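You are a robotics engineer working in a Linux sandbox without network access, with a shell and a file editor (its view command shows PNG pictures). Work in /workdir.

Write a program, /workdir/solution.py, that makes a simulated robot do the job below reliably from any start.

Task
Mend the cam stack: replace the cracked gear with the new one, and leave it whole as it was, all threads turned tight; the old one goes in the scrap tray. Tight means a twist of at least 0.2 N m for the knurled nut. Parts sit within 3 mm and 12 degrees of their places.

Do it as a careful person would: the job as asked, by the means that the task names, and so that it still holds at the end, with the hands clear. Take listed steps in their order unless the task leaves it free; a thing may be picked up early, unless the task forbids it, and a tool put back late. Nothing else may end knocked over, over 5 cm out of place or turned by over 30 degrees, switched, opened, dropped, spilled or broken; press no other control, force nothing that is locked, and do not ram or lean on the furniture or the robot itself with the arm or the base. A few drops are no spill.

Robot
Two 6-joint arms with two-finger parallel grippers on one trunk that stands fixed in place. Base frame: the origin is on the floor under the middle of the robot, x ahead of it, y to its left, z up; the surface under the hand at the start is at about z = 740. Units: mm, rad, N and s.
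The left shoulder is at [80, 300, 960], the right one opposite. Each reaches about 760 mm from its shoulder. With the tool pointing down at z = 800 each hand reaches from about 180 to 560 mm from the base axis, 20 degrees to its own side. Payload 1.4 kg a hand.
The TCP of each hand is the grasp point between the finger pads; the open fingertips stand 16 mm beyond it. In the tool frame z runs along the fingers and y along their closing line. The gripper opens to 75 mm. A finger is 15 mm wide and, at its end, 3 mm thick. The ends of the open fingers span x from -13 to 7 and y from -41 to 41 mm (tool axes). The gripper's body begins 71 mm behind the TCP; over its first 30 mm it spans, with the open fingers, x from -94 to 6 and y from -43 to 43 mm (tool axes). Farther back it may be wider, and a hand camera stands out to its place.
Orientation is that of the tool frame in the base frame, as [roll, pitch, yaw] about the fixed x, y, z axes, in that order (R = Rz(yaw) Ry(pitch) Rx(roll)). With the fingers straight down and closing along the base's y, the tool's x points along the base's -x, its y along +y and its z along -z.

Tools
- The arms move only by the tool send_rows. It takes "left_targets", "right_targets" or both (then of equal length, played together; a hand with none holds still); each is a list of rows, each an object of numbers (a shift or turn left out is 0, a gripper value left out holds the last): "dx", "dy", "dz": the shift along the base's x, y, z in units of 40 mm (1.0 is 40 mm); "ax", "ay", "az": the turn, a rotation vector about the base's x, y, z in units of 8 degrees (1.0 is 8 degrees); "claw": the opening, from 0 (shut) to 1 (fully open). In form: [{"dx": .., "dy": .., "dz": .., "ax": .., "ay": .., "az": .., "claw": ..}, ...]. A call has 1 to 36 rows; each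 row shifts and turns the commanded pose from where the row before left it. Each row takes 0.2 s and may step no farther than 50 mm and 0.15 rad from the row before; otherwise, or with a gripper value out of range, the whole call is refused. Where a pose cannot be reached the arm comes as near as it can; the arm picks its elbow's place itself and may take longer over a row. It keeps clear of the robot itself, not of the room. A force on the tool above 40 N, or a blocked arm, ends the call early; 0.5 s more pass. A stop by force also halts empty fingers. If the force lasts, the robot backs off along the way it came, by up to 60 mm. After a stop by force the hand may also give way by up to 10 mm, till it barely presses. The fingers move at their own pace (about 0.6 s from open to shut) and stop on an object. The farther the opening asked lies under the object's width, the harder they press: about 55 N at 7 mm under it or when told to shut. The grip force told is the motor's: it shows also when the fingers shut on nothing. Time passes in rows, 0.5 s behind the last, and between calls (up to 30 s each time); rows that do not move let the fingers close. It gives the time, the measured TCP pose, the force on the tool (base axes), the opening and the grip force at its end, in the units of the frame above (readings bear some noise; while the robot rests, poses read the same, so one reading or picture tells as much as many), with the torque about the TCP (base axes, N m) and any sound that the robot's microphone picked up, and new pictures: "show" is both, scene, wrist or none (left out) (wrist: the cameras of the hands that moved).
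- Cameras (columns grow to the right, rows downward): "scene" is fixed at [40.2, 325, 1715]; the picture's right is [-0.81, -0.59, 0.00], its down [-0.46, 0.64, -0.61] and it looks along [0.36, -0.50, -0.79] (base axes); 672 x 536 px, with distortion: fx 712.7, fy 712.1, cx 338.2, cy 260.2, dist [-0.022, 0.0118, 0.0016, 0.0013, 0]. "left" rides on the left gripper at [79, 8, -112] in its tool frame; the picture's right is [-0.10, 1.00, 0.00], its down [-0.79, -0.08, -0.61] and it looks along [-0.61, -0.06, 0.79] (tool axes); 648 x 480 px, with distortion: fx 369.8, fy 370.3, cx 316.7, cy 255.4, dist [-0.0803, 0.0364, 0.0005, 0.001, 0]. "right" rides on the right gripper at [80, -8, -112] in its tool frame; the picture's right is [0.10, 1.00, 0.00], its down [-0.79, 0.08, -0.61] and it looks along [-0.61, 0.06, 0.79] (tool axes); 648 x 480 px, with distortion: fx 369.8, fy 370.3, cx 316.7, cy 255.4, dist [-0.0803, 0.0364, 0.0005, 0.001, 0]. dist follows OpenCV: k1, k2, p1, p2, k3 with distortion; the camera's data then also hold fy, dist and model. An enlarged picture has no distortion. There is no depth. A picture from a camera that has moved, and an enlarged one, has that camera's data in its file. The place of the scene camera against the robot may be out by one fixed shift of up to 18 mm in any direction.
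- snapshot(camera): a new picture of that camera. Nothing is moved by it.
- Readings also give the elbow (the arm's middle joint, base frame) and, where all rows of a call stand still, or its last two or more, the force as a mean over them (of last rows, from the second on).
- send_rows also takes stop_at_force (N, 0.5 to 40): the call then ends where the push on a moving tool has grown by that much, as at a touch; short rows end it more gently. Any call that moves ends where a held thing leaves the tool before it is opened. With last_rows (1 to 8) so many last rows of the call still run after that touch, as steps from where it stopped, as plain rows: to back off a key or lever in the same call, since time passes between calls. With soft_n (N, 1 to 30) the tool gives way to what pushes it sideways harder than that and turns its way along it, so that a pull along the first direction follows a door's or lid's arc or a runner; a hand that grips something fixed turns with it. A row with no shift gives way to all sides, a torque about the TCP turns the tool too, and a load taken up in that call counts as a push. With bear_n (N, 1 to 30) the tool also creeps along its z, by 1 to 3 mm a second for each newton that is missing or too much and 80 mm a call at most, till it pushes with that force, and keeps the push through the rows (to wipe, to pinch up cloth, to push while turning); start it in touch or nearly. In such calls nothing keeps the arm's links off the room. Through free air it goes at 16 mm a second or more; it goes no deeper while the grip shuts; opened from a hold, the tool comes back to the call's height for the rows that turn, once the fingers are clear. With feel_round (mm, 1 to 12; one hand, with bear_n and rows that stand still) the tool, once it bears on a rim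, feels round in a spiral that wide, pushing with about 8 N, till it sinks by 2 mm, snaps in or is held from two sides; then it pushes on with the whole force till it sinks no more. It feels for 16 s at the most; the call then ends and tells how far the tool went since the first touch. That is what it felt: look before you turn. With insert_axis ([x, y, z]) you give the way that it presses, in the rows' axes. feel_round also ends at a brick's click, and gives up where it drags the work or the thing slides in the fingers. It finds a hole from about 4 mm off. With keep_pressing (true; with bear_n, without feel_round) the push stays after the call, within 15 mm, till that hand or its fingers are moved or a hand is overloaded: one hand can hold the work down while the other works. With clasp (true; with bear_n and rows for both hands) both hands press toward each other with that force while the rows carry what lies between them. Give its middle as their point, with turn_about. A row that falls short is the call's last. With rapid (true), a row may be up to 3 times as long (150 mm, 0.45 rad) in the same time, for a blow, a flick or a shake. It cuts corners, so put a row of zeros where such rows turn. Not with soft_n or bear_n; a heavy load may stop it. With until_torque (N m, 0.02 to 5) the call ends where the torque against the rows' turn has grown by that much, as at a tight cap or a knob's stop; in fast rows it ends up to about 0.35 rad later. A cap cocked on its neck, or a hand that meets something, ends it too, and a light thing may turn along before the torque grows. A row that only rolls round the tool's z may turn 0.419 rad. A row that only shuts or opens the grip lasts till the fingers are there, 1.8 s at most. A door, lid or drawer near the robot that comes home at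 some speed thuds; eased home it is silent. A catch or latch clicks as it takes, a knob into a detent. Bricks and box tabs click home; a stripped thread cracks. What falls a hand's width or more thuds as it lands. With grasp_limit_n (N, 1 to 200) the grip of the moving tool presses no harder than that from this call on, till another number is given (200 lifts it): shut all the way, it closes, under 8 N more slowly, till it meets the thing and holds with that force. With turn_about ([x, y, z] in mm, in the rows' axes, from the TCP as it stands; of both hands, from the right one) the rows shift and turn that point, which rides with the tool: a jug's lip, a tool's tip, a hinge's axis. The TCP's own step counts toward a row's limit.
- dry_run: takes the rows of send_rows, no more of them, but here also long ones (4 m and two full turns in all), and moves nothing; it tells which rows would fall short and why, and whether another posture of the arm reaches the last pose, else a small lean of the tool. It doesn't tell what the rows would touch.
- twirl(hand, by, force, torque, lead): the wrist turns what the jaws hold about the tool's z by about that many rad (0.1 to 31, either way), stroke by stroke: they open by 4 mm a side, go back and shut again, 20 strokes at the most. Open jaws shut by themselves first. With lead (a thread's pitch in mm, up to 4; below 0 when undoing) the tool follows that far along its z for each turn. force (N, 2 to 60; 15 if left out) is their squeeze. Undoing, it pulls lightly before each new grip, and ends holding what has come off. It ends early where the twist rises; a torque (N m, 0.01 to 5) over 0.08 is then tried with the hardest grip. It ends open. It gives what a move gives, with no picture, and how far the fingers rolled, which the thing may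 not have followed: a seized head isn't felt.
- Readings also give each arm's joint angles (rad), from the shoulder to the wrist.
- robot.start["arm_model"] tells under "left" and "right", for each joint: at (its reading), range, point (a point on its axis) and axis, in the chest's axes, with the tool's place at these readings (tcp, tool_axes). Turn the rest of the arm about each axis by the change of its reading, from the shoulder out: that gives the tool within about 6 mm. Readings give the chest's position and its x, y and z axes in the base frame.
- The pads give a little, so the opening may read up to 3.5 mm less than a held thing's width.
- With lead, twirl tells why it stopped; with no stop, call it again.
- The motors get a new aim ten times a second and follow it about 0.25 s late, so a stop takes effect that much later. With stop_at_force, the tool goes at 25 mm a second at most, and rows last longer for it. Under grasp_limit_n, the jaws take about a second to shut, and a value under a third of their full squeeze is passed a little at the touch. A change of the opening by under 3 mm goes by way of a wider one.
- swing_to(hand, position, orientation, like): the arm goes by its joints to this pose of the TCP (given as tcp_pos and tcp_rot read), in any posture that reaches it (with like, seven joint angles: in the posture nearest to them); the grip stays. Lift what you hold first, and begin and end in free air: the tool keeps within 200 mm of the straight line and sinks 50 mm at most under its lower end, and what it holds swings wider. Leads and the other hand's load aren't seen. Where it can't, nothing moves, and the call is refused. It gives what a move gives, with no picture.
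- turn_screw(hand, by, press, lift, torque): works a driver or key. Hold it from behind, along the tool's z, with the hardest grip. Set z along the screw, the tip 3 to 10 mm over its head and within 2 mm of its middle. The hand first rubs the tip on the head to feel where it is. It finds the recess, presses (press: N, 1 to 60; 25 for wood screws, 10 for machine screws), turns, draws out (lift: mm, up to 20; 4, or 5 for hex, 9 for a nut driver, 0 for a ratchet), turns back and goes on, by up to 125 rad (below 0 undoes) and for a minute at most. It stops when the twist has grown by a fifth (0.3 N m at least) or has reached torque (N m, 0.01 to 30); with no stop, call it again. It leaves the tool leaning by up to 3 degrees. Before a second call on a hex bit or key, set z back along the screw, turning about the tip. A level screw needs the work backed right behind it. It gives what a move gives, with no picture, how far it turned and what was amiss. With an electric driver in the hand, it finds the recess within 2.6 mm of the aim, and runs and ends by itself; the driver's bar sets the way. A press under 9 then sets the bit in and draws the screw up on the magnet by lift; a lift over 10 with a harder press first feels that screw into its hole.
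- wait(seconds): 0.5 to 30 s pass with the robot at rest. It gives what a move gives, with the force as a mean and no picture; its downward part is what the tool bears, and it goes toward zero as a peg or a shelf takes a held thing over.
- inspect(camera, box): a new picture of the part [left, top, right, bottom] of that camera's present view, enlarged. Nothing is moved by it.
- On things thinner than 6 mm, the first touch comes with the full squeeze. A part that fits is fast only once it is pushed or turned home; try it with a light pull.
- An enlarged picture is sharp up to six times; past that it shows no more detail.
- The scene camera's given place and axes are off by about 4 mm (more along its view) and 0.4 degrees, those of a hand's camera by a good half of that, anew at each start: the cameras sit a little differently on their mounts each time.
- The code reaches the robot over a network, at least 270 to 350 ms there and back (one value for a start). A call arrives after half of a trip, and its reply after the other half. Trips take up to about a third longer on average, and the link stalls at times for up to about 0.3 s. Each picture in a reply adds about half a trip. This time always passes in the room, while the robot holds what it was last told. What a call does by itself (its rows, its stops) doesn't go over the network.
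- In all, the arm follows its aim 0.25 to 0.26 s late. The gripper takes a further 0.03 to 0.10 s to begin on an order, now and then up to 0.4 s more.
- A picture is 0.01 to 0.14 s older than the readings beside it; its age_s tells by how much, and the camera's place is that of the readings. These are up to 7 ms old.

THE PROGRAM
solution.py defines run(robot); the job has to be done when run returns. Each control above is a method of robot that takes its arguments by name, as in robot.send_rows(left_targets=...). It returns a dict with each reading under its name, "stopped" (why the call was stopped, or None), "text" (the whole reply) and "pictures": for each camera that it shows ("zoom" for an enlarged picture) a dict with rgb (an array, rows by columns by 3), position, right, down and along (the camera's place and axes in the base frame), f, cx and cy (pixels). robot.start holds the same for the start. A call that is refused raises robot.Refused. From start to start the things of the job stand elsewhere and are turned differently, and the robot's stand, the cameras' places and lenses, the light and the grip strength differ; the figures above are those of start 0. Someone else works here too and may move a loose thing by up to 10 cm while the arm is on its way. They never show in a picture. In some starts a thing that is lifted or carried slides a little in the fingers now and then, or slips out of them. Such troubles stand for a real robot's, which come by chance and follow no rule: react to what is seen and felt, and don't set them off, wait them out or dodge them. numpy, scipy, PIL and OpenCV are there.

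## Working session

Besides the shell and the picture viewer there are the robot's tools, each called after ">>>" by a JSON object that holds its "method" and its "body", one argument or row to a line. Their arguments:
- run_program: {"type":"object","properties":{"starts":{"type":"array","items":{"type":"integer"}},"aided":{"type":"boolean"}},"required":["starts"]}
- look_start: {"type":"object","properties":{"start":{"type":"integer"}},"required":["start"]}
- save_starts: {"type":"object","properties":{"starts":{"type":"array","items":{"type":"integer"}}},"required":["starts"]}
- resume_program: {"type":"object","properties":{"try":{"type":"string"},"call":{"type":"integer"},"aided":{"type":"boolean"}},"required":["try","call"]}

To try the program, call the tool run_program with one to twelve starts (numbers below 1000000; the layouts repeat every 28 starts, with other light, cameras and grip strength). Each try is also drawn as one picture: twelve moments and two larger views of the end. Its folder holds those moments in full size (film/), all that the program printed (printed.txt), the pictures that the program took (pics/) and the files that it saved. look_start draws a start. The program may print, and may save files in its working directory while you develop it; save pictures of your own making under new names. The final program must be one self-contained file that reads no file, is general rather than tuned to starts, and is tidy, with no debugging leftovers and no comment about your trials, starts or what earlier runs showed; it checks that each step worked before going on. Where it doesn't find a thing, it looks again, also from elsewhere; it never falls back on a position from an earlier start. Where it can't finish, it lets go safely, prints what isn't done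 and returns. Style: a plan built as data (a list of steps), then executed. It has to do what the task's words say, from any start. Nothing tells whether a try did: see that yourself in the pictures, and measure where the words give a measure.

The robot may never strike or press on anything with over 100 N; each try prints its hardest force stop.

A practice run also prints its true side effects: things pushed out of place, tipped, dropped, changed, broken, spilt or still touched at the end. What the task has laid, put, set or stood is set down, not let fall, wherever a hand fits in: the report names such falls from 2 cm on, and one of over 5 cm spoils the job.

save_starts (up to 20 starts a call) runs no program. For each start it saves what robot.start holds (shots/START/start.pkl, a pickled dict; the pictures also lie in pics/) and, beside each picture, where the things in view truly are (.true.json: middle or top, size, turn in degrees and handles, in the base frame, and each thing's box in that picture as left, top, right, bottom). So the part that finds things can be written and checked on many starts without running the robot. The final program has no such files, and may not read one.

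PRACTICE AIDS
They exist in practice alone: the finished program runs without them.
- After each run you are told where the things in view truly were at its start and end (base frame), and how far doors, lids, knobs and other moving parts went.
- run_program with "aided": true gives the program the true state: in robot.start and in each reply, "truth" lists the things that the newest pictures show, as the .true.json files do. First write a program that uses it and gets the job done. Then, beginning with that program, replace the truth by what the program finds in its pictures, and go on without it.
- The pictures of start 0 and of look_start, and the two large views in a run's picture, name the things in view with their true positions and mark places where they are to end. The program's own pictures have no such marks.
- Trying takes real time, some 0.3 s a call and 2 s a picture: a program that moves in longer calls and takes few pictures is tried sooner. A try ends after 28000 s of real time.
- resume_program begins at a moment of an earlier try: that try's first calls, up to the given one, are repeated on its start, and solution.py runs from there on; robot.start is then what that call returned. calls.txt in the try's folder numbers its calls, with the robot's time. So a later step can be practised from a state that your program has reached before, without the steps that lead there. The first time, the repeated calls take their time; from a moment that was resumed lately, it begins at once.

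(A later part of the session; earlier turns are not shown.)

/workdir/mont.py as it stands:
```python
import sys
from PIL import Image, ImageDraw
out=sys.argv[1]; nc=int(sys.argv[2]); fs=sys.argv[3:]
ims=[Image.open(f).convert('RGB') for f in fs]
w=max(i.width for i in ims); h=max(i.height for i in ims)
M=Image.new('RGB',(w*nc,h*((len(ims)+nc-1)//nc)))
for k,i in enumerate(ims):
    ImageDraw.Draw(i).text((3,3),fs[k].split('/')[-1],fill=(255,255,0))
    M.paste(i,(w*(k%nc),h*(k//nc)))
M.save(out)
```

```bash
cd /workdir; cut -c1-330 runs/008_start5/out.txt | grep -v '^       '; cut -c1-14 runs/008_start5/state.txt | tr '\n' ' '
```

```text
1  true [-27.88 -27.85 912.79] t 171.2 cmd [ 433.7  -116.76  911.97] err [ 2.4   1.66 -1.87] [0.07 0.72 0.64] F [ 2.   1.  -0.3] M [0.01 0.02 0.  ] gap 25.3 None []
2  true [ -68.18 -108.53  799.34] t 173.4 cmd [ 388.38 -193.66  797.04] err [ 1.72  1.56 -0.64] [0.07 0.47 0.37] F [-0.8 -0.2  0. ] M [ 0.    0.02 -0.01] gap 25.3 None []
3  true [ -66.65 -108.69  761.32] t 175.5 cmd [ 387.81 -193.82  749.66] err [3.39 1.52 9.14] [ 0.23 -0.08  0.19] F [-0.6 -0.6  4.9] M [ 0.07 -0.02 -0.01] gap 25.3 None []
4  true [ -66.25 -108.76  759.36] t 177.0 cmd [ 387.81 -193.82  749.66] err [3.69 1.42 7.04] [ 0.35 -0.48  0.2 ] F [-1.1  0.5  0.9] M [0.03 0.01 0.  ] gap 45.0 None []
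5  true [ -68.52 -110.25  801.96] t 178.5 cmd [ 389.19 -192.76  799.93] err [ 1.41 -0.04  1.97] [-0.02 -0.02  0.13] F [-2.4 -0.7  0.2] M [-0.01 -0.05  0.02] gap 45.0 None []
6  true [-37.81 -42.3  917.14] t 180.8 cmd [ 423.02 -124.23  913.94] err [ 1.58 -0.87  2.16] [ 0.14 -0.05  0.07] F [2.4 0.3 0.4] M [-0.07 -0.02  0.02] gap 64.3 None []
7  true [ -4.09  -8.34 909.86] t 182.6 cmd [464.96 -84.17 905.71] err [-4.86 -8.03  4.09] [ 0.38 -0.64  0.08] F [4.2 2.3 0.6] M [0.   0.03 0.02] gap 64.3 None ['right hand out of reach, approached as far as the arm can: row 3 (row 3: joint 4 at its end (1 is at the shoulder); short by 11.0 mm and 0.0 rad)']
   look 8 true [ -5.31  -8.43 908.59] [  0.35  -0.14 -39.9 ] 140 False moved [-0.07  0.23 -0.  ] d 116.7
10  true [ -0.36  -0.74 874.79] t 185.6 cmd [464.34 -84.66 874.21] err [-0.44 -0.54  0.99] [-0.16  0.45 -0.21] F [0.6 0.4 0.4] M [-0.02  0.04  0.  ] gap 64.3 None []
   look 11 true [ -0.52  -0.88 875.13] [ -0.33   0.21 -40.4 ] 128 False moved [ 0.61 -0.28  0.39] d 1.1
12  true [ -0.42   0.11 864.08] t 187.9 cmd [463.61 -84.47 863.9 ] err [-0.51  0.27  0.2 ] [-0.09  0.34 -0.24] F [ 0.8 -0.4  0. ] M [-0.03 -0.02 -0.05] gap 64.3 None []
   look 13 true [ -0.92   0.15 863.96] [ -0.35   0.23 -40.22] 127 False moved [0. 0. 0.] d -1
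14  true [  0.55   1.74 862.91] t 190.7 cmd [463.61 -84.47 863.9 ] err [ 0.49  1.87 -1.1 ] [ 0.12  0.15 -0.25] F [ 0.2 -0.2  1. ] M [0.02 0.02 0.01] gap 45.9 None []
UNREACHABLE [479.55 -75.98 908.02] 3.681125929082895
16  true [ -1.5    0.97 892.47] t 193.1 cmd [466.97 -83.1  907.88] err [ -4.37  -0.1  -15.18] [-0.28  1.   -0.23] F [ 0.1  0.5 -0.9] M [-0.01 -0.03  0.03] gap 45.9 None ['right hand out of reach, approached as far as the arm can: row 5 (row 5: joint 4 at its end (1 is at the shoulder); short by 10.0 mm and 0.0 rad)']
19  true [-58.47 -48.97 898.5 ] t 196.0 cmd [ 411.76 -132.64  901.7 ] err [-8.06 -0.16 -3.9 ] [-0.41  1.15 -0.11] F [-2.2 -0.9 -1.2] M [ 0.03  0.   -0.02] gap 45.9 None []
20  true [-142.01 -108.59  806.9 ] t 197.8 cmd [ 317.52 -191.42  802.07] err [-2.02  1.42  3.93] [-0.08  0.21 -0.17] F [ 1.5  0.8 -0.9] M [-0.03  0.01 -0.01] gap 45.9 None []
22  true [-140.43 -109.96  762.72] t 200.5 cmd [ 317.   -191.59  755.88] err [-0.7   0.29  6.32] [ 0.08 -0.39 -0.15] F [-0.5  0.3  0.6] M [-0.02  0.04  0.01] gap 45.9 None []
23  true [-140.91 -110.    762.41] t 202.0 cmd [ 317.   -191.59  755.88] err [-1.2   0.29  6.02] [ 0.08 -0.39 -0.15] F [-0.5  0.   0.3] M [ 0.    0.03 -0.04] gap 63.7 None []
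24  true [-143.26 -110.38  790.31] t 203.6 cmd [ 317.24 -191.33  787.2 ] err [-3.34 -0.07  2.4 ] [-0.04 -0.03 -0.11] F [-0.6  0.  -0.1] M [ 0.01  0.03 -0.01] gap 63.7 None []
26  true [-142.7  -110.47  854.89] t 205.8 cmd [ 318.42 -190.86  851.46] err [-2.82 -0.44  1.84] [-0.03 -0.06 -0.13] F [ 0.6  0.  -0.9] M [ 0.   -0.01 -0.04] gap 63.7 None []
27  true [-42.33 -42.46 919.53] t 207.6 cmd [ 423.   -123.93  914.16] err [-2.9  -1.47  4.24] [-0.11 -0.15  0.1 ] F [-1.7  0.  -0.3] M [ 0.02 -0.05  0.02] gap 63.7 None []
28  true [ -3.86  -6.31 916.93] t 209.1 cmd [464.64 -84.45 905.34] err [-5.24 -6.25 11.26] [ 0.47 -1.06  0.13] F [-3.7 -1.3 -0.6] M [ 0.03 -0.02 -0.02] gap 63.7 None ['right hand out of reach, approached as far as the arm can: row 3 (row 3: joint 4 at its end (1 is at the shoulder); short by 7.0 mm and 0.0 rad)']
   look 29 true [ -4.99  -4.97 917.68] [  1.24  -0.77 -39.88] 137 False moved [-0.08  0.2   0.08] d 103.2
31  true [ -1.31   1.11 863.14] t 212.3 cmd [464.05 -84.87 865.96] err [-1.55  1.27 -2.86] [-0.34  0.19 -0.04] F [-4.7 -2.7 -0.5] M [ 0.   -0.02  0.02] gap 63.7 None []
   look 32 true [ -1.17   0.91 863.19] [ -0.33   0.07 -40.17] 127 False moved [0.1  0.63 0.72] d 0.7
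33  true [ -0.48   1.44 854.79] t 214.7 cmd [463.96 -85.95 855.18] err [-0.66  1.75 -1.08] [-0.26  0.17 -0.03] F [-1.  -0.5  0.9] M [ 0.    0.01 -0.02] gap 63.7 None []
   look 34 true [ -0.97   1.36 854.41] [ -0.33   0.03 -40.12] 127 False moved [0. 0. 0.] d -1
35  true [ -0.15   1.71 852.6 ] t 217.4 cmd [463.96 -85.95 855.18] err [-0.36  2.05 -3.28] [-0.21  0.13 -0.09] F [-0.1  0.3  0.9] M [-0.01  0.    0.03] gap 44.5 None []
UNREACHABLE [479.08 -75.95 908.02] 2.253477731118251
37  true [ -2.28   0.65 889.84] t 220.1 cmd [466.3  -84.67 907.41] err [ -4.2    0.17 -17.71] [-0.53  1.01 -0.16] F [1.1 0.4 0.5] M [ 0.   -0.02  0.01] gap 44.5 None ['right hand out of reach, approached as far as the arm can: row 6 (row 6: joint 4 at its end (1 is at the shoulder); short by 9.0 mm and 0.0 rad)']
40  true [-55.5  -48.27 895.61] t 223.0 cmd [ 412.1  -133.49  901.6 ] err [-5.3   1.29 -6.5 ] [-0.09  1.25 -0.33] F [-2.7  0.2 -1.9] M [ 0.08  0.   -0.01] gap 44.5 None []
41  true [ -67.31 -178.32  810.36] t 225.1 cmd [ 387.87 -256.45  802.69] err [2.63 1.65 6.91] [ 0.02 -0.48 -0.27] F [ 0.6  0.2 -0.3] M [-0.01  0.04 -0.02] gap 44.5 None []
43  true [ -68.76 -179.25  763.78] t 227.7 cmd [ 387.24 -256.55  757.92] err [1.16 1.25 5.58] [-0.03 -0.39 -0.16] F [ 0.4 -0.3  0.2] M [0.   0.03 0.04] gap 44.5 None []
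44  true [ -68.55 -179.45  763.13] t 229.1 cmd [ 387.24 -256.55  757.92] err [1.36 0.95 4.88] [-0.02 -0.56 -0.17] F [-0.3  0.9  0.6] M [0.01 0.02 0.03] gap 63.8 None []
45  true [ -71.73 -179.43  788.36] t 230.6 cmd [ 387.59 -256.25  787.61] err [-1.69  0.75  0.59] [ 0.04 -0.01 -0.13] F [-0.1 -0.3  0.6] M [0.03 0.   0.  ] gap 63.8 None []
47  true [ -71.12 -179.34  853.56] t 232.9 cmd [ 388.73 -256.18  852.35] err [-1.23  0.88  0.55] [-0.05 -0.01 -0.13] F [-0.6  0.1 -1.5] M [-0.01 -0.03 -0.01] gap 63.8 None []
48  true [-40.6  -42.11 920.64] t 234.8 cmd [ 423.   -123.98  914.23] err [-1.1  -1.12  5.27] [ 0.41 -0.36  0.37] F [-2.2 -0.4 -0.5] M [ 0.    0.01 -0.01] gap 63.8 None []
49  true [ -3.08  -4.86 915.91] t 236.2 cmd [464.51 -84.61 905.01] err [-3.91 -4.79 10.29] [ 0.58 -1.21  0.26] F [-1.1  0.3 -0.1] M [ 0.04 -0.02  0.01] gap 63.8 None ['right hand out of reach, approached as far as the arm can: row 3 (row 3: joint 4 at its end (1 is at the shoulder); short by 7.0 mm and 0.0 rad)']
   look 50 true [ -3.02  -4.25 917.12] [  1.49  -0.74 -39.72] 138 False moved [-0.08  0.2   0.02] d 115.3
52  true [ -0.69  -0.82 852.58] t 239.6 cmd [463.86 -85.14 855.66] err [-0.96 -0.56 -3.36] [-0.3   0.28 -0.13] F [-4.  -2.7 -0.9] M [0.   0.03 0.03] gap 63.8 None []
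   look 53 true [ -0.55  -1.17 852.6 ] [ -0.44  -0.03 -40.22] 127 False moved [ 0.07 -0.32 -0.28] d 0.3
54  true [ -0.06   0.01 844.13] t 241.9 cmd [463.57 -84.82 845.84] err [-0.17  0.12 -1.84] [-0.27  0.08 -0.22] F [-0.6 -0.4  1.2] M [-0.02  0.01  0.  ] gap 63.8 None []
   look 55 true [ -0.7   -0.11 844.01] [ -0.3   -0.07 -40.2 ] 127 False moved [0. 0. 0.] d -1
56  true [  0.09   0.48 841.66] t 244.6 cmd [463.57 -84.82 845.84] err [ 0.03  0.52 -4.24] [-0.12  0.25 -0.34] F [ 0.7 -0.1  1.1] M [-0.02  0.    0.  ] gap 45.1 None []
UNREACHABLE [478.83 -75.96 908.01] 1.4462029590236523
58  true [ -1.2    0.11 890.77] t 247.5 cmd [465.51 -84.16 908.1 ] err [ -2.51  -0.34 -17.2 ] [-0.18  0.64 -0.31] F [ 0.9  1.  -0.5] M [ 0.   -0.03  0.03] gap 45.1 None ['right hand out of reach, approached as far as the arm can: row 7 (row 7: joint 4 at its end (1 is at the shoulder); short by 8.0 mm and 0.0 rad)']
61  true [-55.52 -48.45 896.15] t 250.3 cmd [ 412.11 -133.03  901.93] err [-5.21  0.73 -6.13] [-0.31  1.44 -0.34] F [-1.9 -0.3 -1.9] M [ 0.01 -0.01  0.  ] gap 45.1 None []
62  true [-141.68 -178.38  803.89] t 252.4 cmd [ 316.45 -255.82  802.67] err [-1.75  1.42  0.93] [-0.3   0.26  0.13] F [ 1.8  0.7 -0.1] M [-0.02 -0.01 -0.02] gap 45.1 None []
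64  true [-139.85 -180.09  762.37] t 255.2 cmd [ 315.8  -256.01  758.25] err [-0.1   0.31  4.05] [-0.2  -0.25  0.03] F [ 0.9 -0.8  0.8] M [ 0.03  0.04 -0.01] gap 45.1 None []
65  true [-140.57 -180.03  761.85] t 256.6 cmd [ 315.8  -256.01  758.25] err [-0.8   0.41  3.65] [-0.18  0.03  0.11] F [-1.  -0.3  0. ] M [ 0.02 -0.02  0.01] gap 64.0 None []
66  true [-142.76 -179.94  788.05] t 258.1 cmd [ 316.06 -255.65  787.68] err [-2.76  0.35  0.32] [-0.29  0.36  0.03] F [-0.3 -0.5 -0.9] M [-0.01 -0.01  0.  ] gap 64.0 None []
68  true [-141.62 -179.91  853.28] t 260.3 cmd [ 317.41 -255.39  852.12] err [-1.71  0.19  0.38] [-0.32  0.31  0.07] F [ 0.6  0.1 -0.2] M [ 0.01 -0.04  0.  ] gap 64.0 None []
69  true [-42.13 -42.92 919.07] t 262.4 cmd [ 422.85 -123.67  914.22] err [-2.45 -2.23  3.88] [0.01 0.05 0.15] F [-1.8 -1.5  1.3] M [0.   0.03 0.02] gap 64.0 None []
70  true [ -4.38  -6.03 915.7 ] t 263.9 cmd [464.44 -84.64 905.05] err [-5.34 -5.96 10.15] [ 0.3  -0.97  0.26] F [-0.9 -0.5  0.4] M [0.01 0.   0.01] gap 64.0 None ['right hand out of reach, approached as far as the arm can: row 3 (row 3: joint 4 at its end (1 is at the shoulder); short by 7.0 mm and 0.0 rad)']
   look 71 true [ -4.66  -5.57 916.46] [  1.03  -0.75 -39.75] 137 False moved [-0.08  0.16  0.04] d 88.3
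73  true [ -0.59  -0.31 841.94] t 267.4 cmd [463.69 -85.18 845.67] err [-0.79 -0.02 -3.87] [-0.32  0.43 -0.24] F [-4.5 -2.2  0. ] M [0.   0.   0.01] gap 64.0 None []
   look 74 true [ -1.3   -0.25 841.56] [ -0.69   0.15 -40.25] 126 False moved [-0.05 -0.15 -0.1 ] d 0.4
75  true [ -0.19   0.57 832.25] t 269.7 cmd [463.55 -84.98 835.73] err [-0.25  0.68 -3.53] [-0.35  0.45 -0.21] F [-0.3 -0.9  0.2] M [0.   0.   0.04] gap 64.0 None []
   look 76 true [ -0.32   0.68 831.86] [ -0.59   0.13 -40.22] 122 False moved [0. 0. 0.] d -1
77  true [  0.19   1.22 830.64] t 272.4 cmd [463.55 -84.98 835.73] err [ 0.15  1.28 -5.13] [-0.44  0.52 -0.2 ] F [-1.3 -1.7 -1. ] M [-0.03  0.    0.  ] gap 47.1 None []
79  true [ -1.63   0.29 888.04] t 275.7 cmd [464.69 -84.57 908.1 ] err [ -2.09   0.17 -19.7 ] [-0.61  0.93 -0.29] F [ 1.   1.4 -0.2] M [-0.01 -0.02  0.01] gap 47.1 None ['right hand out of reach, approached as far as the arm can: row 9 (row 9: joint 4 at its end (1 is at the shoulder); short by 8.0 mm and 0.0 rad)']
82  true [-55.46 -48.94 898.67] t 278.6 cmd [ 412.2  -133.03  901.93] err [-5.2   0.23 -3.83] [-0.09  0.9  -0.34] F [ 1.8  0.1 -1.2] M [ 0.   -0.02 -0.01] gap 47.1 None []
83  true [ -69.35 -250.44  808.78] t 280.9 cmd [ 388.32 -322.11  802.88] err [ 0.58 -0.19  5.42] [ 0.16 -0.48 -0.14] F [ 2.3  0.7 -0.9] M [-0.02  0.01 -0.05] gap 47.1 None []
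85  true [ -70.06 -250.55  764.92] t 283.6 cmd [ 387.67 -322.01  758.05] err [-0.07 -0.29  6.75] [ 0.07 -0.4  -0.02] F [ 0.1 -0.2  0.5] M [0.02 0.02 0.01] gap 47.1 None []
86  true [ -70.09 -250.27  764.99] t 285.1 cmd [ 387.67 -322.01  758.05] err [-0.07  0.01  6.85] [ 0.32 -0.46 -0.15] F [ 0.6  0.1 -0.1] M [-0.01  0.01 -0.03] gap 63.7 None []
87  true [ -72.24 -249.76  789.02] t 286.6 cmd [ 388.03 -322.06  787.82] err [-2.13  0.66  1.28] [ 0.35  0.16 -0.11] F [ 0.  -0.4 -0.7] M [-0.01 -0.01  0.  ] gap 63.7 None []
89  true [ -72.65 -249.55  853.87] t 289.0 cmd [ 389.13 -322.06  852.59] err [-2.63  0.76  1.01] [ 0.39  0.21 -0.13] F [-1.4  0.   0.1] M [-0.02  0.01 -0.01] gap 63.7 None []
90  true [-40.93 -40.64 921.37] t 291.3 cmd [ 423.11 -124.15  914.27] err [-1.41  0.55  6.03] [ 0.59 -0.29 -0.13] F [-2.5 -0.7 -0.8] M [ 0.04  0.03 -0.01] gap 63.7 None []
91  true [ -2.97  -3.76 913.23] t 293.0 cmd [464.35 -84.69 905.06] err [-3.55 -3.51  7.74] [ 0.79 -0.8  -0.16] F [4.5 2.3 0.4] M [-0.02  0.02 -0.04] gap 63.7 None ['right hand out of reach, approached as far as the arm can: row 3 (row 3: joint 4 at its end (1 is at the shoulder); short by 5.0 mm and 0.0 rad)']
   look 92 true [ -4.82  -3.86 911.99] [  0.84  -0.07 -40.1 ] 137 False moved [ 0.08 -0.02  0.29] d 0.5
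94  true [  0.58   0.99 836.83] t 296.6 cmd [463.4  -85.07 835.51] err [0.5  1.07 0.79] [ 0.21 -0.21 -0.12] F [0.6 0.7 0.3] M [ 0.    0.02 -0.01] gap 63.7 None []
   look 95 true [ -0.26   0.7  836.5 ] [  0.18  -0.02 -40.12] 122 False moved [-0.06 -0.16 -0.04] d 0.1
96  true [  0.39   1.55 827.62] t 298.9 cmd [463.41 -85.06 825.63] err [0.29 1.66 1.47] [ 0.23 -0.33 -0.08] F [-0.2 -0.6  0.6] M [-0.02  0.01  0.01] gap 63.7 None []
   look 97 true [ -0.12   1.46 827.5 ] [  0.29  -0.09 -40.11] 124 False moved [0. 0. 0.] d -1
98  true [  0.88   1.45 824.68] t 301.6 cmd [463.41 -85.06 825.63] err [ 0.89  1.46 -1.33] [-0.09  0.1  -0.1 ] F [-0.2  0.3 -0.3] M [0.03 0.04 0.02] gap 44.6 None []
100  true [ -0.77   0.42 890.17] t 305.0 cmd [464.54 -84.75 907.88] err [ -1.04   0.25 -17.48] [-0.2   0.42 -0.2 ] F [ 1.6  0.8 -1.1] M [ 0.02 -0.01  0.03] gap 44.6 None ['right hand out of reach, approached as far as the arm can: row 10 (row 10: joint 4 at its end (1 is at the shoulder); short by 9.0 mm and 0.0 rad)']
103  true [-55.29 -48.51 900.45] t 307.8 cmd [ 412.37 -133.21  902.04] err [-5.07  0.61 -2.34] [-0.32  0.47 -0.09] F [-1.5 -1.3 -1.1] M [ 0.07  0.   -0.04] gap 44.6 None []
104  true [-139.56 -249.2   809.7 ] t 310.3 cmd [ 317.09 -320.52  802.81] err [0.41 0.82 6.49] [-0.27 -0.38  0.09] F [ 1.7 -0.4 -0.3] M [ 0.    0.02 -0.04] gap 44.6 None []
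106  true [-139.65 -250.73  764.89] t 312.9 cmd [ 316.43 -320.4   758.33] err [ 0.17 -0.5   6.47] [-0.25 -0.49  0.25] F [ 0.8 -0.1  1. ] M [-0.01  0.    0.  ] gap 44.6 None []
107  true [-139.68 -250.54  765.06] t 314.4 cmd [ 316.43 -320.4   758.33] err [ 0.17 -0.3   6.67] [-0.09 -0.47  0.24] F [-1.   0.6  0.8] M [ 0.    0.07 -0.02] gap 63.5 None []
108  true [-142.8  -250.08  791.02] t 315.9 cmd [ 316.75 -320.41  787.84] err [-2.75  0.11  3.16] [-0.05  0.08  0.27] F [ 0.4  0.9 -0.1] M [ 0.01 -0.02 -0.01] gap 63.5 None []
110  true [-142.82 -249.9   855.96] t 318.1 cmd [ 318.13 -320.65  852.42] err [-2.83  0.35  2.98] [-0.04  0.07  0.27] F [-0.4  0.8 -1.3] M [-0.03 -0.06  0.  ] gap 63.5 None []
111  true [-41.22 -43.   921.83] t 320.5 cmd [ 423.25 -124.35  914.26] err [-1.85 -1.55  6.44] [ 0.43 -0.49 -0.02] F [-2.4 -0.3 -0.5] M [-0.03 -0.04  0.03] gap 63.5 None []
112  true [ -4.67  -5.55 916.4 ] t 322.1 cmd [464.29 -84.74 904.97] err [-4.99 -5.26 10.73] [ 0.46 -1.2  -0.05] F [-5.2 -2.2 -1.3] M [ 0.03 -0.05  0.03] gap 63.5 None ['right hand out of reach, approached as far as the arm can: row 3 (row 3: joint 4 at its end (1 is at the shoulder); short by 7.0 mm and 0.0 rad)']
   look 113 true [ -5.44  -5.42 915.57] [  1.04  -0.53 -40.03] 136 False moved [-0.09  0.18  0.03] d 124.8
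115  true [ -0.67  -0.3  823.44] t 326.0 cmd [463.52 -85.34 825.62] err [-0.82 -0.06 -2.32] [-0.33  0.43  0.14] F [-3.4 -2.2 -0.3] M [-0.02 -0.04  0.03] gap 63.5 None []
   look 116 true [ -1.04  -0.75 823.52] [ -0.57   0.04 -39.98] 122 False moved [ 0.15 -0.27 -0.02] d 0.1
117  true [  0.23   0.55 814.68] t 328.2 cmd [463.25 -85.07 815.76] err [ 0.15  0.67 -1.26] [-0.32  0.28  0.07] F [ 0.5 -0.4 -0.3] M [0.   0.02 0.01] gap 63.5 None []
   look 118 true [ -0.36   0.45 814.38] [ -0.49  -0.01 -39.92] 117 False moved [0. 0. 0.] d -1
119  true [  0.04   1.12 811.54] t 330.9 cmd [463.25 -85.07 815.76] err [-0.05  1.27 -4.36] [-0.2   0.33  0.07] F [ 1.1 -0.7  0.8] M [0.01 0.06 0.01] gap 46.0 None []
121  true [ -1.98   0.28 890.72] t 335.0 cmd [464.18 -84.66 908.02] err [ -2.08   0.26 -16.92] [-0.5  0.6  0.1] F [6.4 2.1 0. ] M [0.   0.05 0.04] gap 46.0 None ['right hand out of reach, approached as far as the arm can: row 11 (row 11: joint 4 at its end (1 is at the shoulder); short by 9.0 mm and 0.0 rad)']
124  true [-57.09 -50.04 896.74] t 337.8 cmd [ 412.25 -132.94  902.11] err [-6.75 -0.86 -5.61] [-0.27  1.59 -0.08] F [-2.6 -0.5 -1.8] M [ 0.04  0.01 -0.03] gap 46.0 None []
125  true [ -72.26 -320.26  807.06] t 340.4 cmd [ 389.8  -388.4   802.99] err [-2.4  -0.1   3.81] [-0.08  0.01 -0.21] F [-1.6  1.5  0.5] M [-0.04  0.03  0.01] gap 46.0 None []
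127  true [ -70.01 -321.26  763.92] t 343.0 cmd [ 389.12 -388.3   758.04] err [ 0.08 -1.    5.76] [-0.12 -0.48 -0.23] F [ 0.  -0.2  0.6] M [-0.02  0.   -0.02] gap 46.0 None []
128  true [ -69.14 -318.06  764.33] t 344.6 cmd [ 389.12 -388.3   758.04] err [1.18 2.9  6.26] [ 0.64 -0.73  0.22] F [0.6 1.4 1. ] M [-0.07  0.02  0.02] gap 63.3 None []
129  true [ -73.41 -317.51  787.8 ] t 346.1 cmd [ 389.72 -387.64  787.9 ] err [-3.32  2.54  0.2 ] [0.66 0.33 0.16] F [ 1.3  0.2 -0.7] M [-0.02 -0.02 -0.04] gap 63.3 None []
131  true [ -71.71 -317.04  853.25] t 348.4 cmd [ 390.66 -388.09  852.77] err [-1.56  3.29  0.53] [1.   0.16 0.13] F [-0.3  1.1 -1.4] M [ 0.03 -0.04 -0.01] gap 63.3 None []
132  true [-41.68 -41.69 919.55] t 351.1 cmd [ 422.93 -123.62  914.3 ] err [-1.93 -0.98  4.3 ] [ 0.57 -0.12  0.23] F [-1.2 -1.6 -0.7] M [0.02 0.01 0.01] gap 63.4 None []
133  true [  0.93  -3.79 913.95] t 352.6 cmd [464.23 -84.78 904.96] err [-3.23 -5.02  8.84] [ 0.65 -0.61  0.36] F [-2.4 -1.5  0.4] M [0.02 0.01 0.  ] gap 63.4 None ['right hand out of reach, approached as far as the arm can: row 3 (row 3: joint 4 at its end (1 is at the shoulder); short by 5.0 mm and 0.0 rad)']
   look 134 true [  0.06  -3.74 915.04] [  1.72  -0.57 -39.65] 137 False moved [-0.36  0.05  0.01] d 136.9
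136  true [  0.78   0.87 814.45] t 356.8 cmd [463.65 -85.25 815.71] err [ 0.45  0.85 -1.71] [-0.27 -0.28 -0.07] F [0.9 0.3 0.5] M [ 0.03  0.02 -0.01] gap 63.4 None []
   look 137 true [  0.34   0.3  814.25] [ -0.02  -0.34 -40.21] 118 False moved [ 0.04 -0.36 -0.08] d 0.4
138  true [  0.45   1.18 809.56] t 359.0 cmd [463.31 -85.07 805.74] err [0.39 1.27 3.46] [-0.27 -0.26 -0.15] F [ 1.3 -0.1  4.2] M [ 0.06 -0.09  0.02] gap 63.5 None []
   look 139 true [ -0.02   1.12 809.51] [ -0.05  -0.31 -40.21] 112 False moved [0. 0. 0.] d -1
140  true [  0.19   1.44 809.48] t 363.1 cmd [463.31 -85.07 805.74] err [0.19 1.47 3.46] [ 0.04 -0.15 -0.16] F [-3.2 -3.6  2.9] M [ 0.14 -0.42 -0.02] gap 12.6 None []
142  true [  2.11   0.82 813.07] t 367.1 cmd [464.37 -84.77 908.1 ] err [  1.53   0.37 -94.  ] [-3.    2.61  0.78] F [ -5.4  -1.8 -28.6] M [ 1.11 -0.64  0.1 ] gap 14.3 None ['right hand out of reach, approached as far as the arm can: row 12 (row 12: joint 4 at its end (1 is at the shoulder); short by 5.0 mm and 0.0 rad)']
145  true [  1.81   0.81 812.16] t 369.7 cmd [ 412.38 -133.02  901.93] err [ 53.02  47.42 -90.83] [ 0.08 -2.78 -0.2 ] F [-8.4 -2.2  0.2] M [-0.13  0.03  0.11] gap 13.1 stopped in row 4 (right hand): the force on the tool passed its limit at 40 N (the readings are from after the stop); the commanded pose is now the measured one [
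146  true [  3.64   0.84 811.51] t 371.5 cmd [ 319.6  -386.16  802.96] err [146.6  301.06   3.84] [ 4.61 -9.62 -1.98] F [-2.9  3.   0.2] M [-0.77  0.48  0.15] gap 23.6 stopped in row 4 (right hand): the force on the tool passed its limit at 48 N (the readings are from after the stop); the commanded pose is now the measured one [
148  true [  4.35   0.97 811.53] t 375.5 cmd [ 318.98 -385.96  758.3 ] err [147.82 301.16  48.  ] [  6.32 -10.88  -1.74] F [-1.5  4.3  1. ] M [-1.29  0.91  0.1 ] gap 26.6 stopped in row 13 (right hand): the force on the tool passed its limit at 42 N (the readings are from after the stop); the commanded pose is now the measured o
149  true [ 10.23   4.55 817.09] t 377.1 cmd [466.8 -84.8 806.3] err [6.  3.6 5.1] [ 1.36 -1.32  0.6 ] F [1.  2.2 1. ] M [ 0.01 -0.02 -0.01] gap 63.5 None ['stops so far: 3, the hardest at 48 N']
150  true [-140.43 -319.09  789.15] t 381.4 cmd [ 319.27 -386.09  788.04] err [-0.37  0.89  1.36] [0.31 0.41 1.61] F [-1.8  1.5 -0.2] M [-0.25 -0.08 -0.03] gap 63.5 None ['stops so far: 3, the hardest at 48 N']
152  true [-145.74 -317.09  848.69] t 383.7 cmd [ 320.38 -386.55  852.69] err [-5.48  3.15 -3.49] [1.67 1.33 1.16] F [-0.5  2.8 -1.8] M [0.02 0.02 0.05] gap 63.3 None ['stops so far: 3, the hardest at 48 N']
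153  true [-40.94 -49.88 915.59] t 386.4 cmd [ 423.39 -124.39  914.33] err [-1.69 -8.31  0.47] [-0.11  0.15  1.02] F [-2.2 -1.  -0.9] M [ 0.01 -0.01  0.05] gap 63.7 None ['stops so far: 3, the hardest at 48 N']
154  true [ -1.85  -9.88 909.05] t 387.9 cmd [464.31 -84.94 904.92] err [-3.51 -9.86  3.98] [ 0.02 -0.29  0.96] F [-5.9 -3.  -0.6] M [ 0.   -0.01  0.04] gap 63.7 None ['right hand out of reach, approached as far as the arm can: row 3 (row 3: joint 4 at its end (1 is at the shoulder); short by 5.0 mm and 0.0 rad)', 'stops so far:
   look 155 true [ -0.87  -9.38 911.79] [  0.78  -0.78 -39.08] 135 False moved [-0.16  0.16  0.01] d 115.8
157  true [  1.31  -0.39 809.85] t 392.1 cmd [463.48 -85.51 805.68] err [1.02 0.01 3.82] [ 0.02 -0.2   0.04] F [ 2.  -0.1  3.3] M [ 0.07 -0.11 -0.02] gap 63.7 None ['stops so far: 3, the hardest at 48 N']
   look 158 true [  0.75  -0.83 809.62] [  0.05  -0.23 -40.07] 109 False moved [ 0.04 -0.36  0.1 ] d 0.3
159  true [  1.04  -0.37 809.47] t 394.3 cmd [463.17 -85.02 795.62] err [ 1.23 -0.28 13.58] [ 0.06 -0.29 -0.05] F [ 2.3 -0.3  6.7] M [ 0.11 -0.13 -0.02] gap 63.8 None ['stops so far: 3, the hardest at 48 N']
   look 160 true [  0.42  -0.5  809.26] [  0.1   -0.13 -40.06] 114 False moved [0. 0. 0.] d -1
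BLOCKED
161  true [  0.68   0.78 808.97] t 396.8 cmd [463.28 -85.19 780.81] err [ 1.02  0.59 27.99] [ 0.8   0.01 -0.11] F [ 2.6 -1.5 11. ] M [ 0.16 -0.23 -0.02] gap 63.7 None ['stops so far: 3, the hardest at 48 N']
   look 162 true [  0.05   0.79 808.86] [  0.55   0.5  -40.01] 116 False moved [0. 0. 0.] d -1
165  true [ -2.24  -0.92 811.43] t 400.3 cmd [463.74 -85.61 815.81] err [-2.34 -0.69 -4.41] [ 0.2   0.88 -0.07] F [-1.8 -0.6 -1. ] M [ 0.05 -0.03  0.01] gap 63.7 None ['stops so far: 3, the hardest at 48 N']
above0 11 {'c' grip0 15 {'c': up0 18 {'c': [ above1 32 {'c' grip1 36 {'c': up1 39 {'c': [ above2 53 {'c' grip2 57 {'c': up2 60 {'c': [ above3 74 {'c' grip3 78 {'c': up3 81 {'c': [ above4 95 {'c' grip4 99 {'c': up4 102 {'c':  above5 116 {'c grip5 120 {'c' up5 123 {'c':  above6 137 {'c grip6 141 {'c' up6 144 {'c':  above7 158 {'c end 165 {'c':  
```

View /workdir/runs/008_start5/film.png

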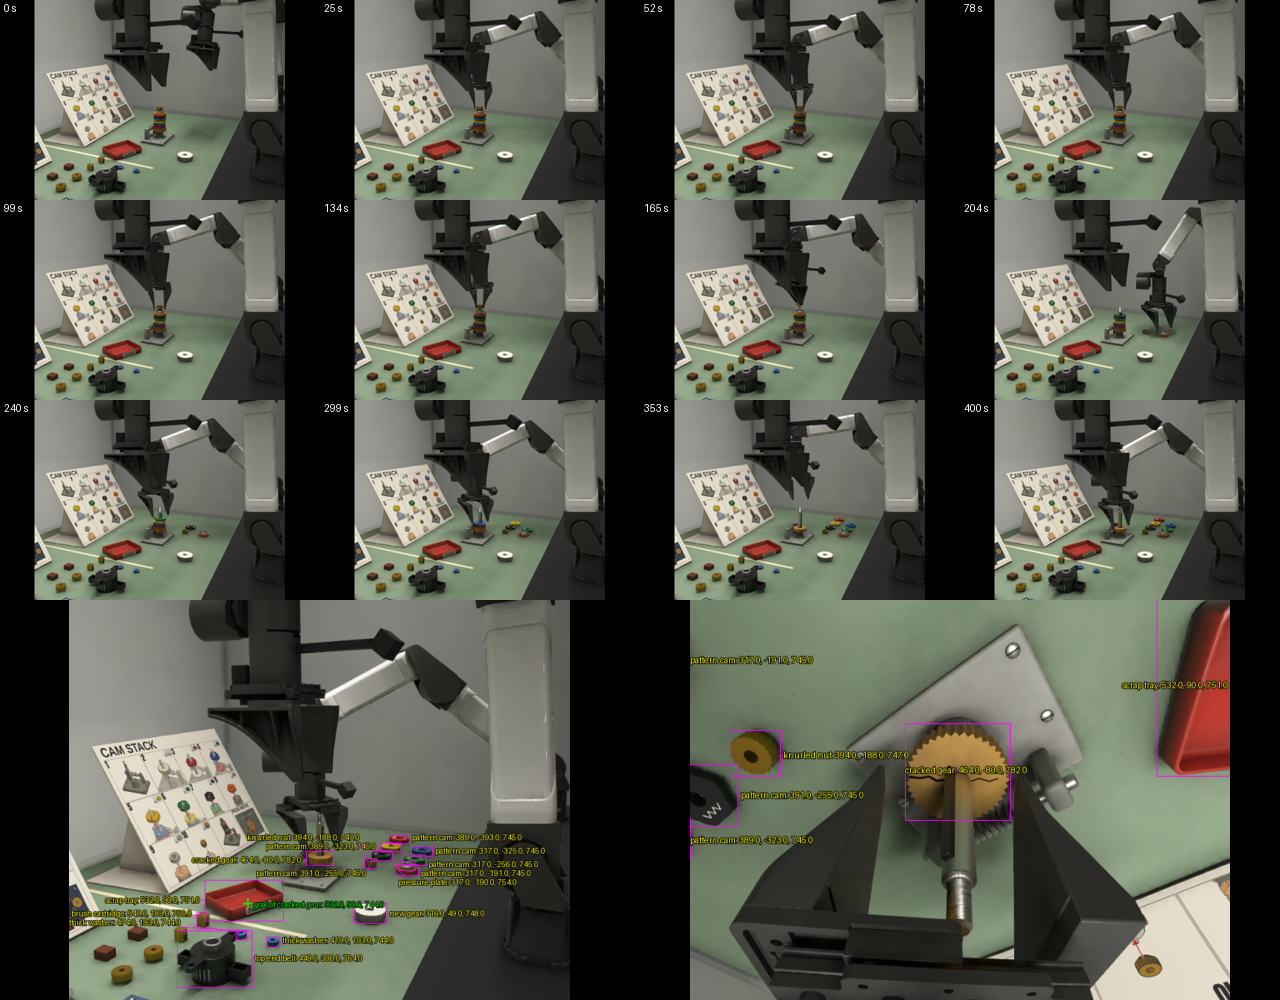

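```bash
cd /workdir/runs/008_start5 && python3 ../../mont.py ../../tmp/m.png 3 i0025_zoom.png i0046_zoom.png i0067_zoom.png i0088_zoom.png i0109_zoom.png i0130_zoom.png i0030_zoom.png i0135_zoom.png i0156_zoom.png; python3 ../../mont.py ../../tmp/m2.png 3 i0017_right.png i0018_zoom.png i0039_zoom.png i0080_right.png i0081_zoom.png i0123_zoom.png i0155_right.png i0162_right.png i0163_zoom.png
```

```text
(no output)
```

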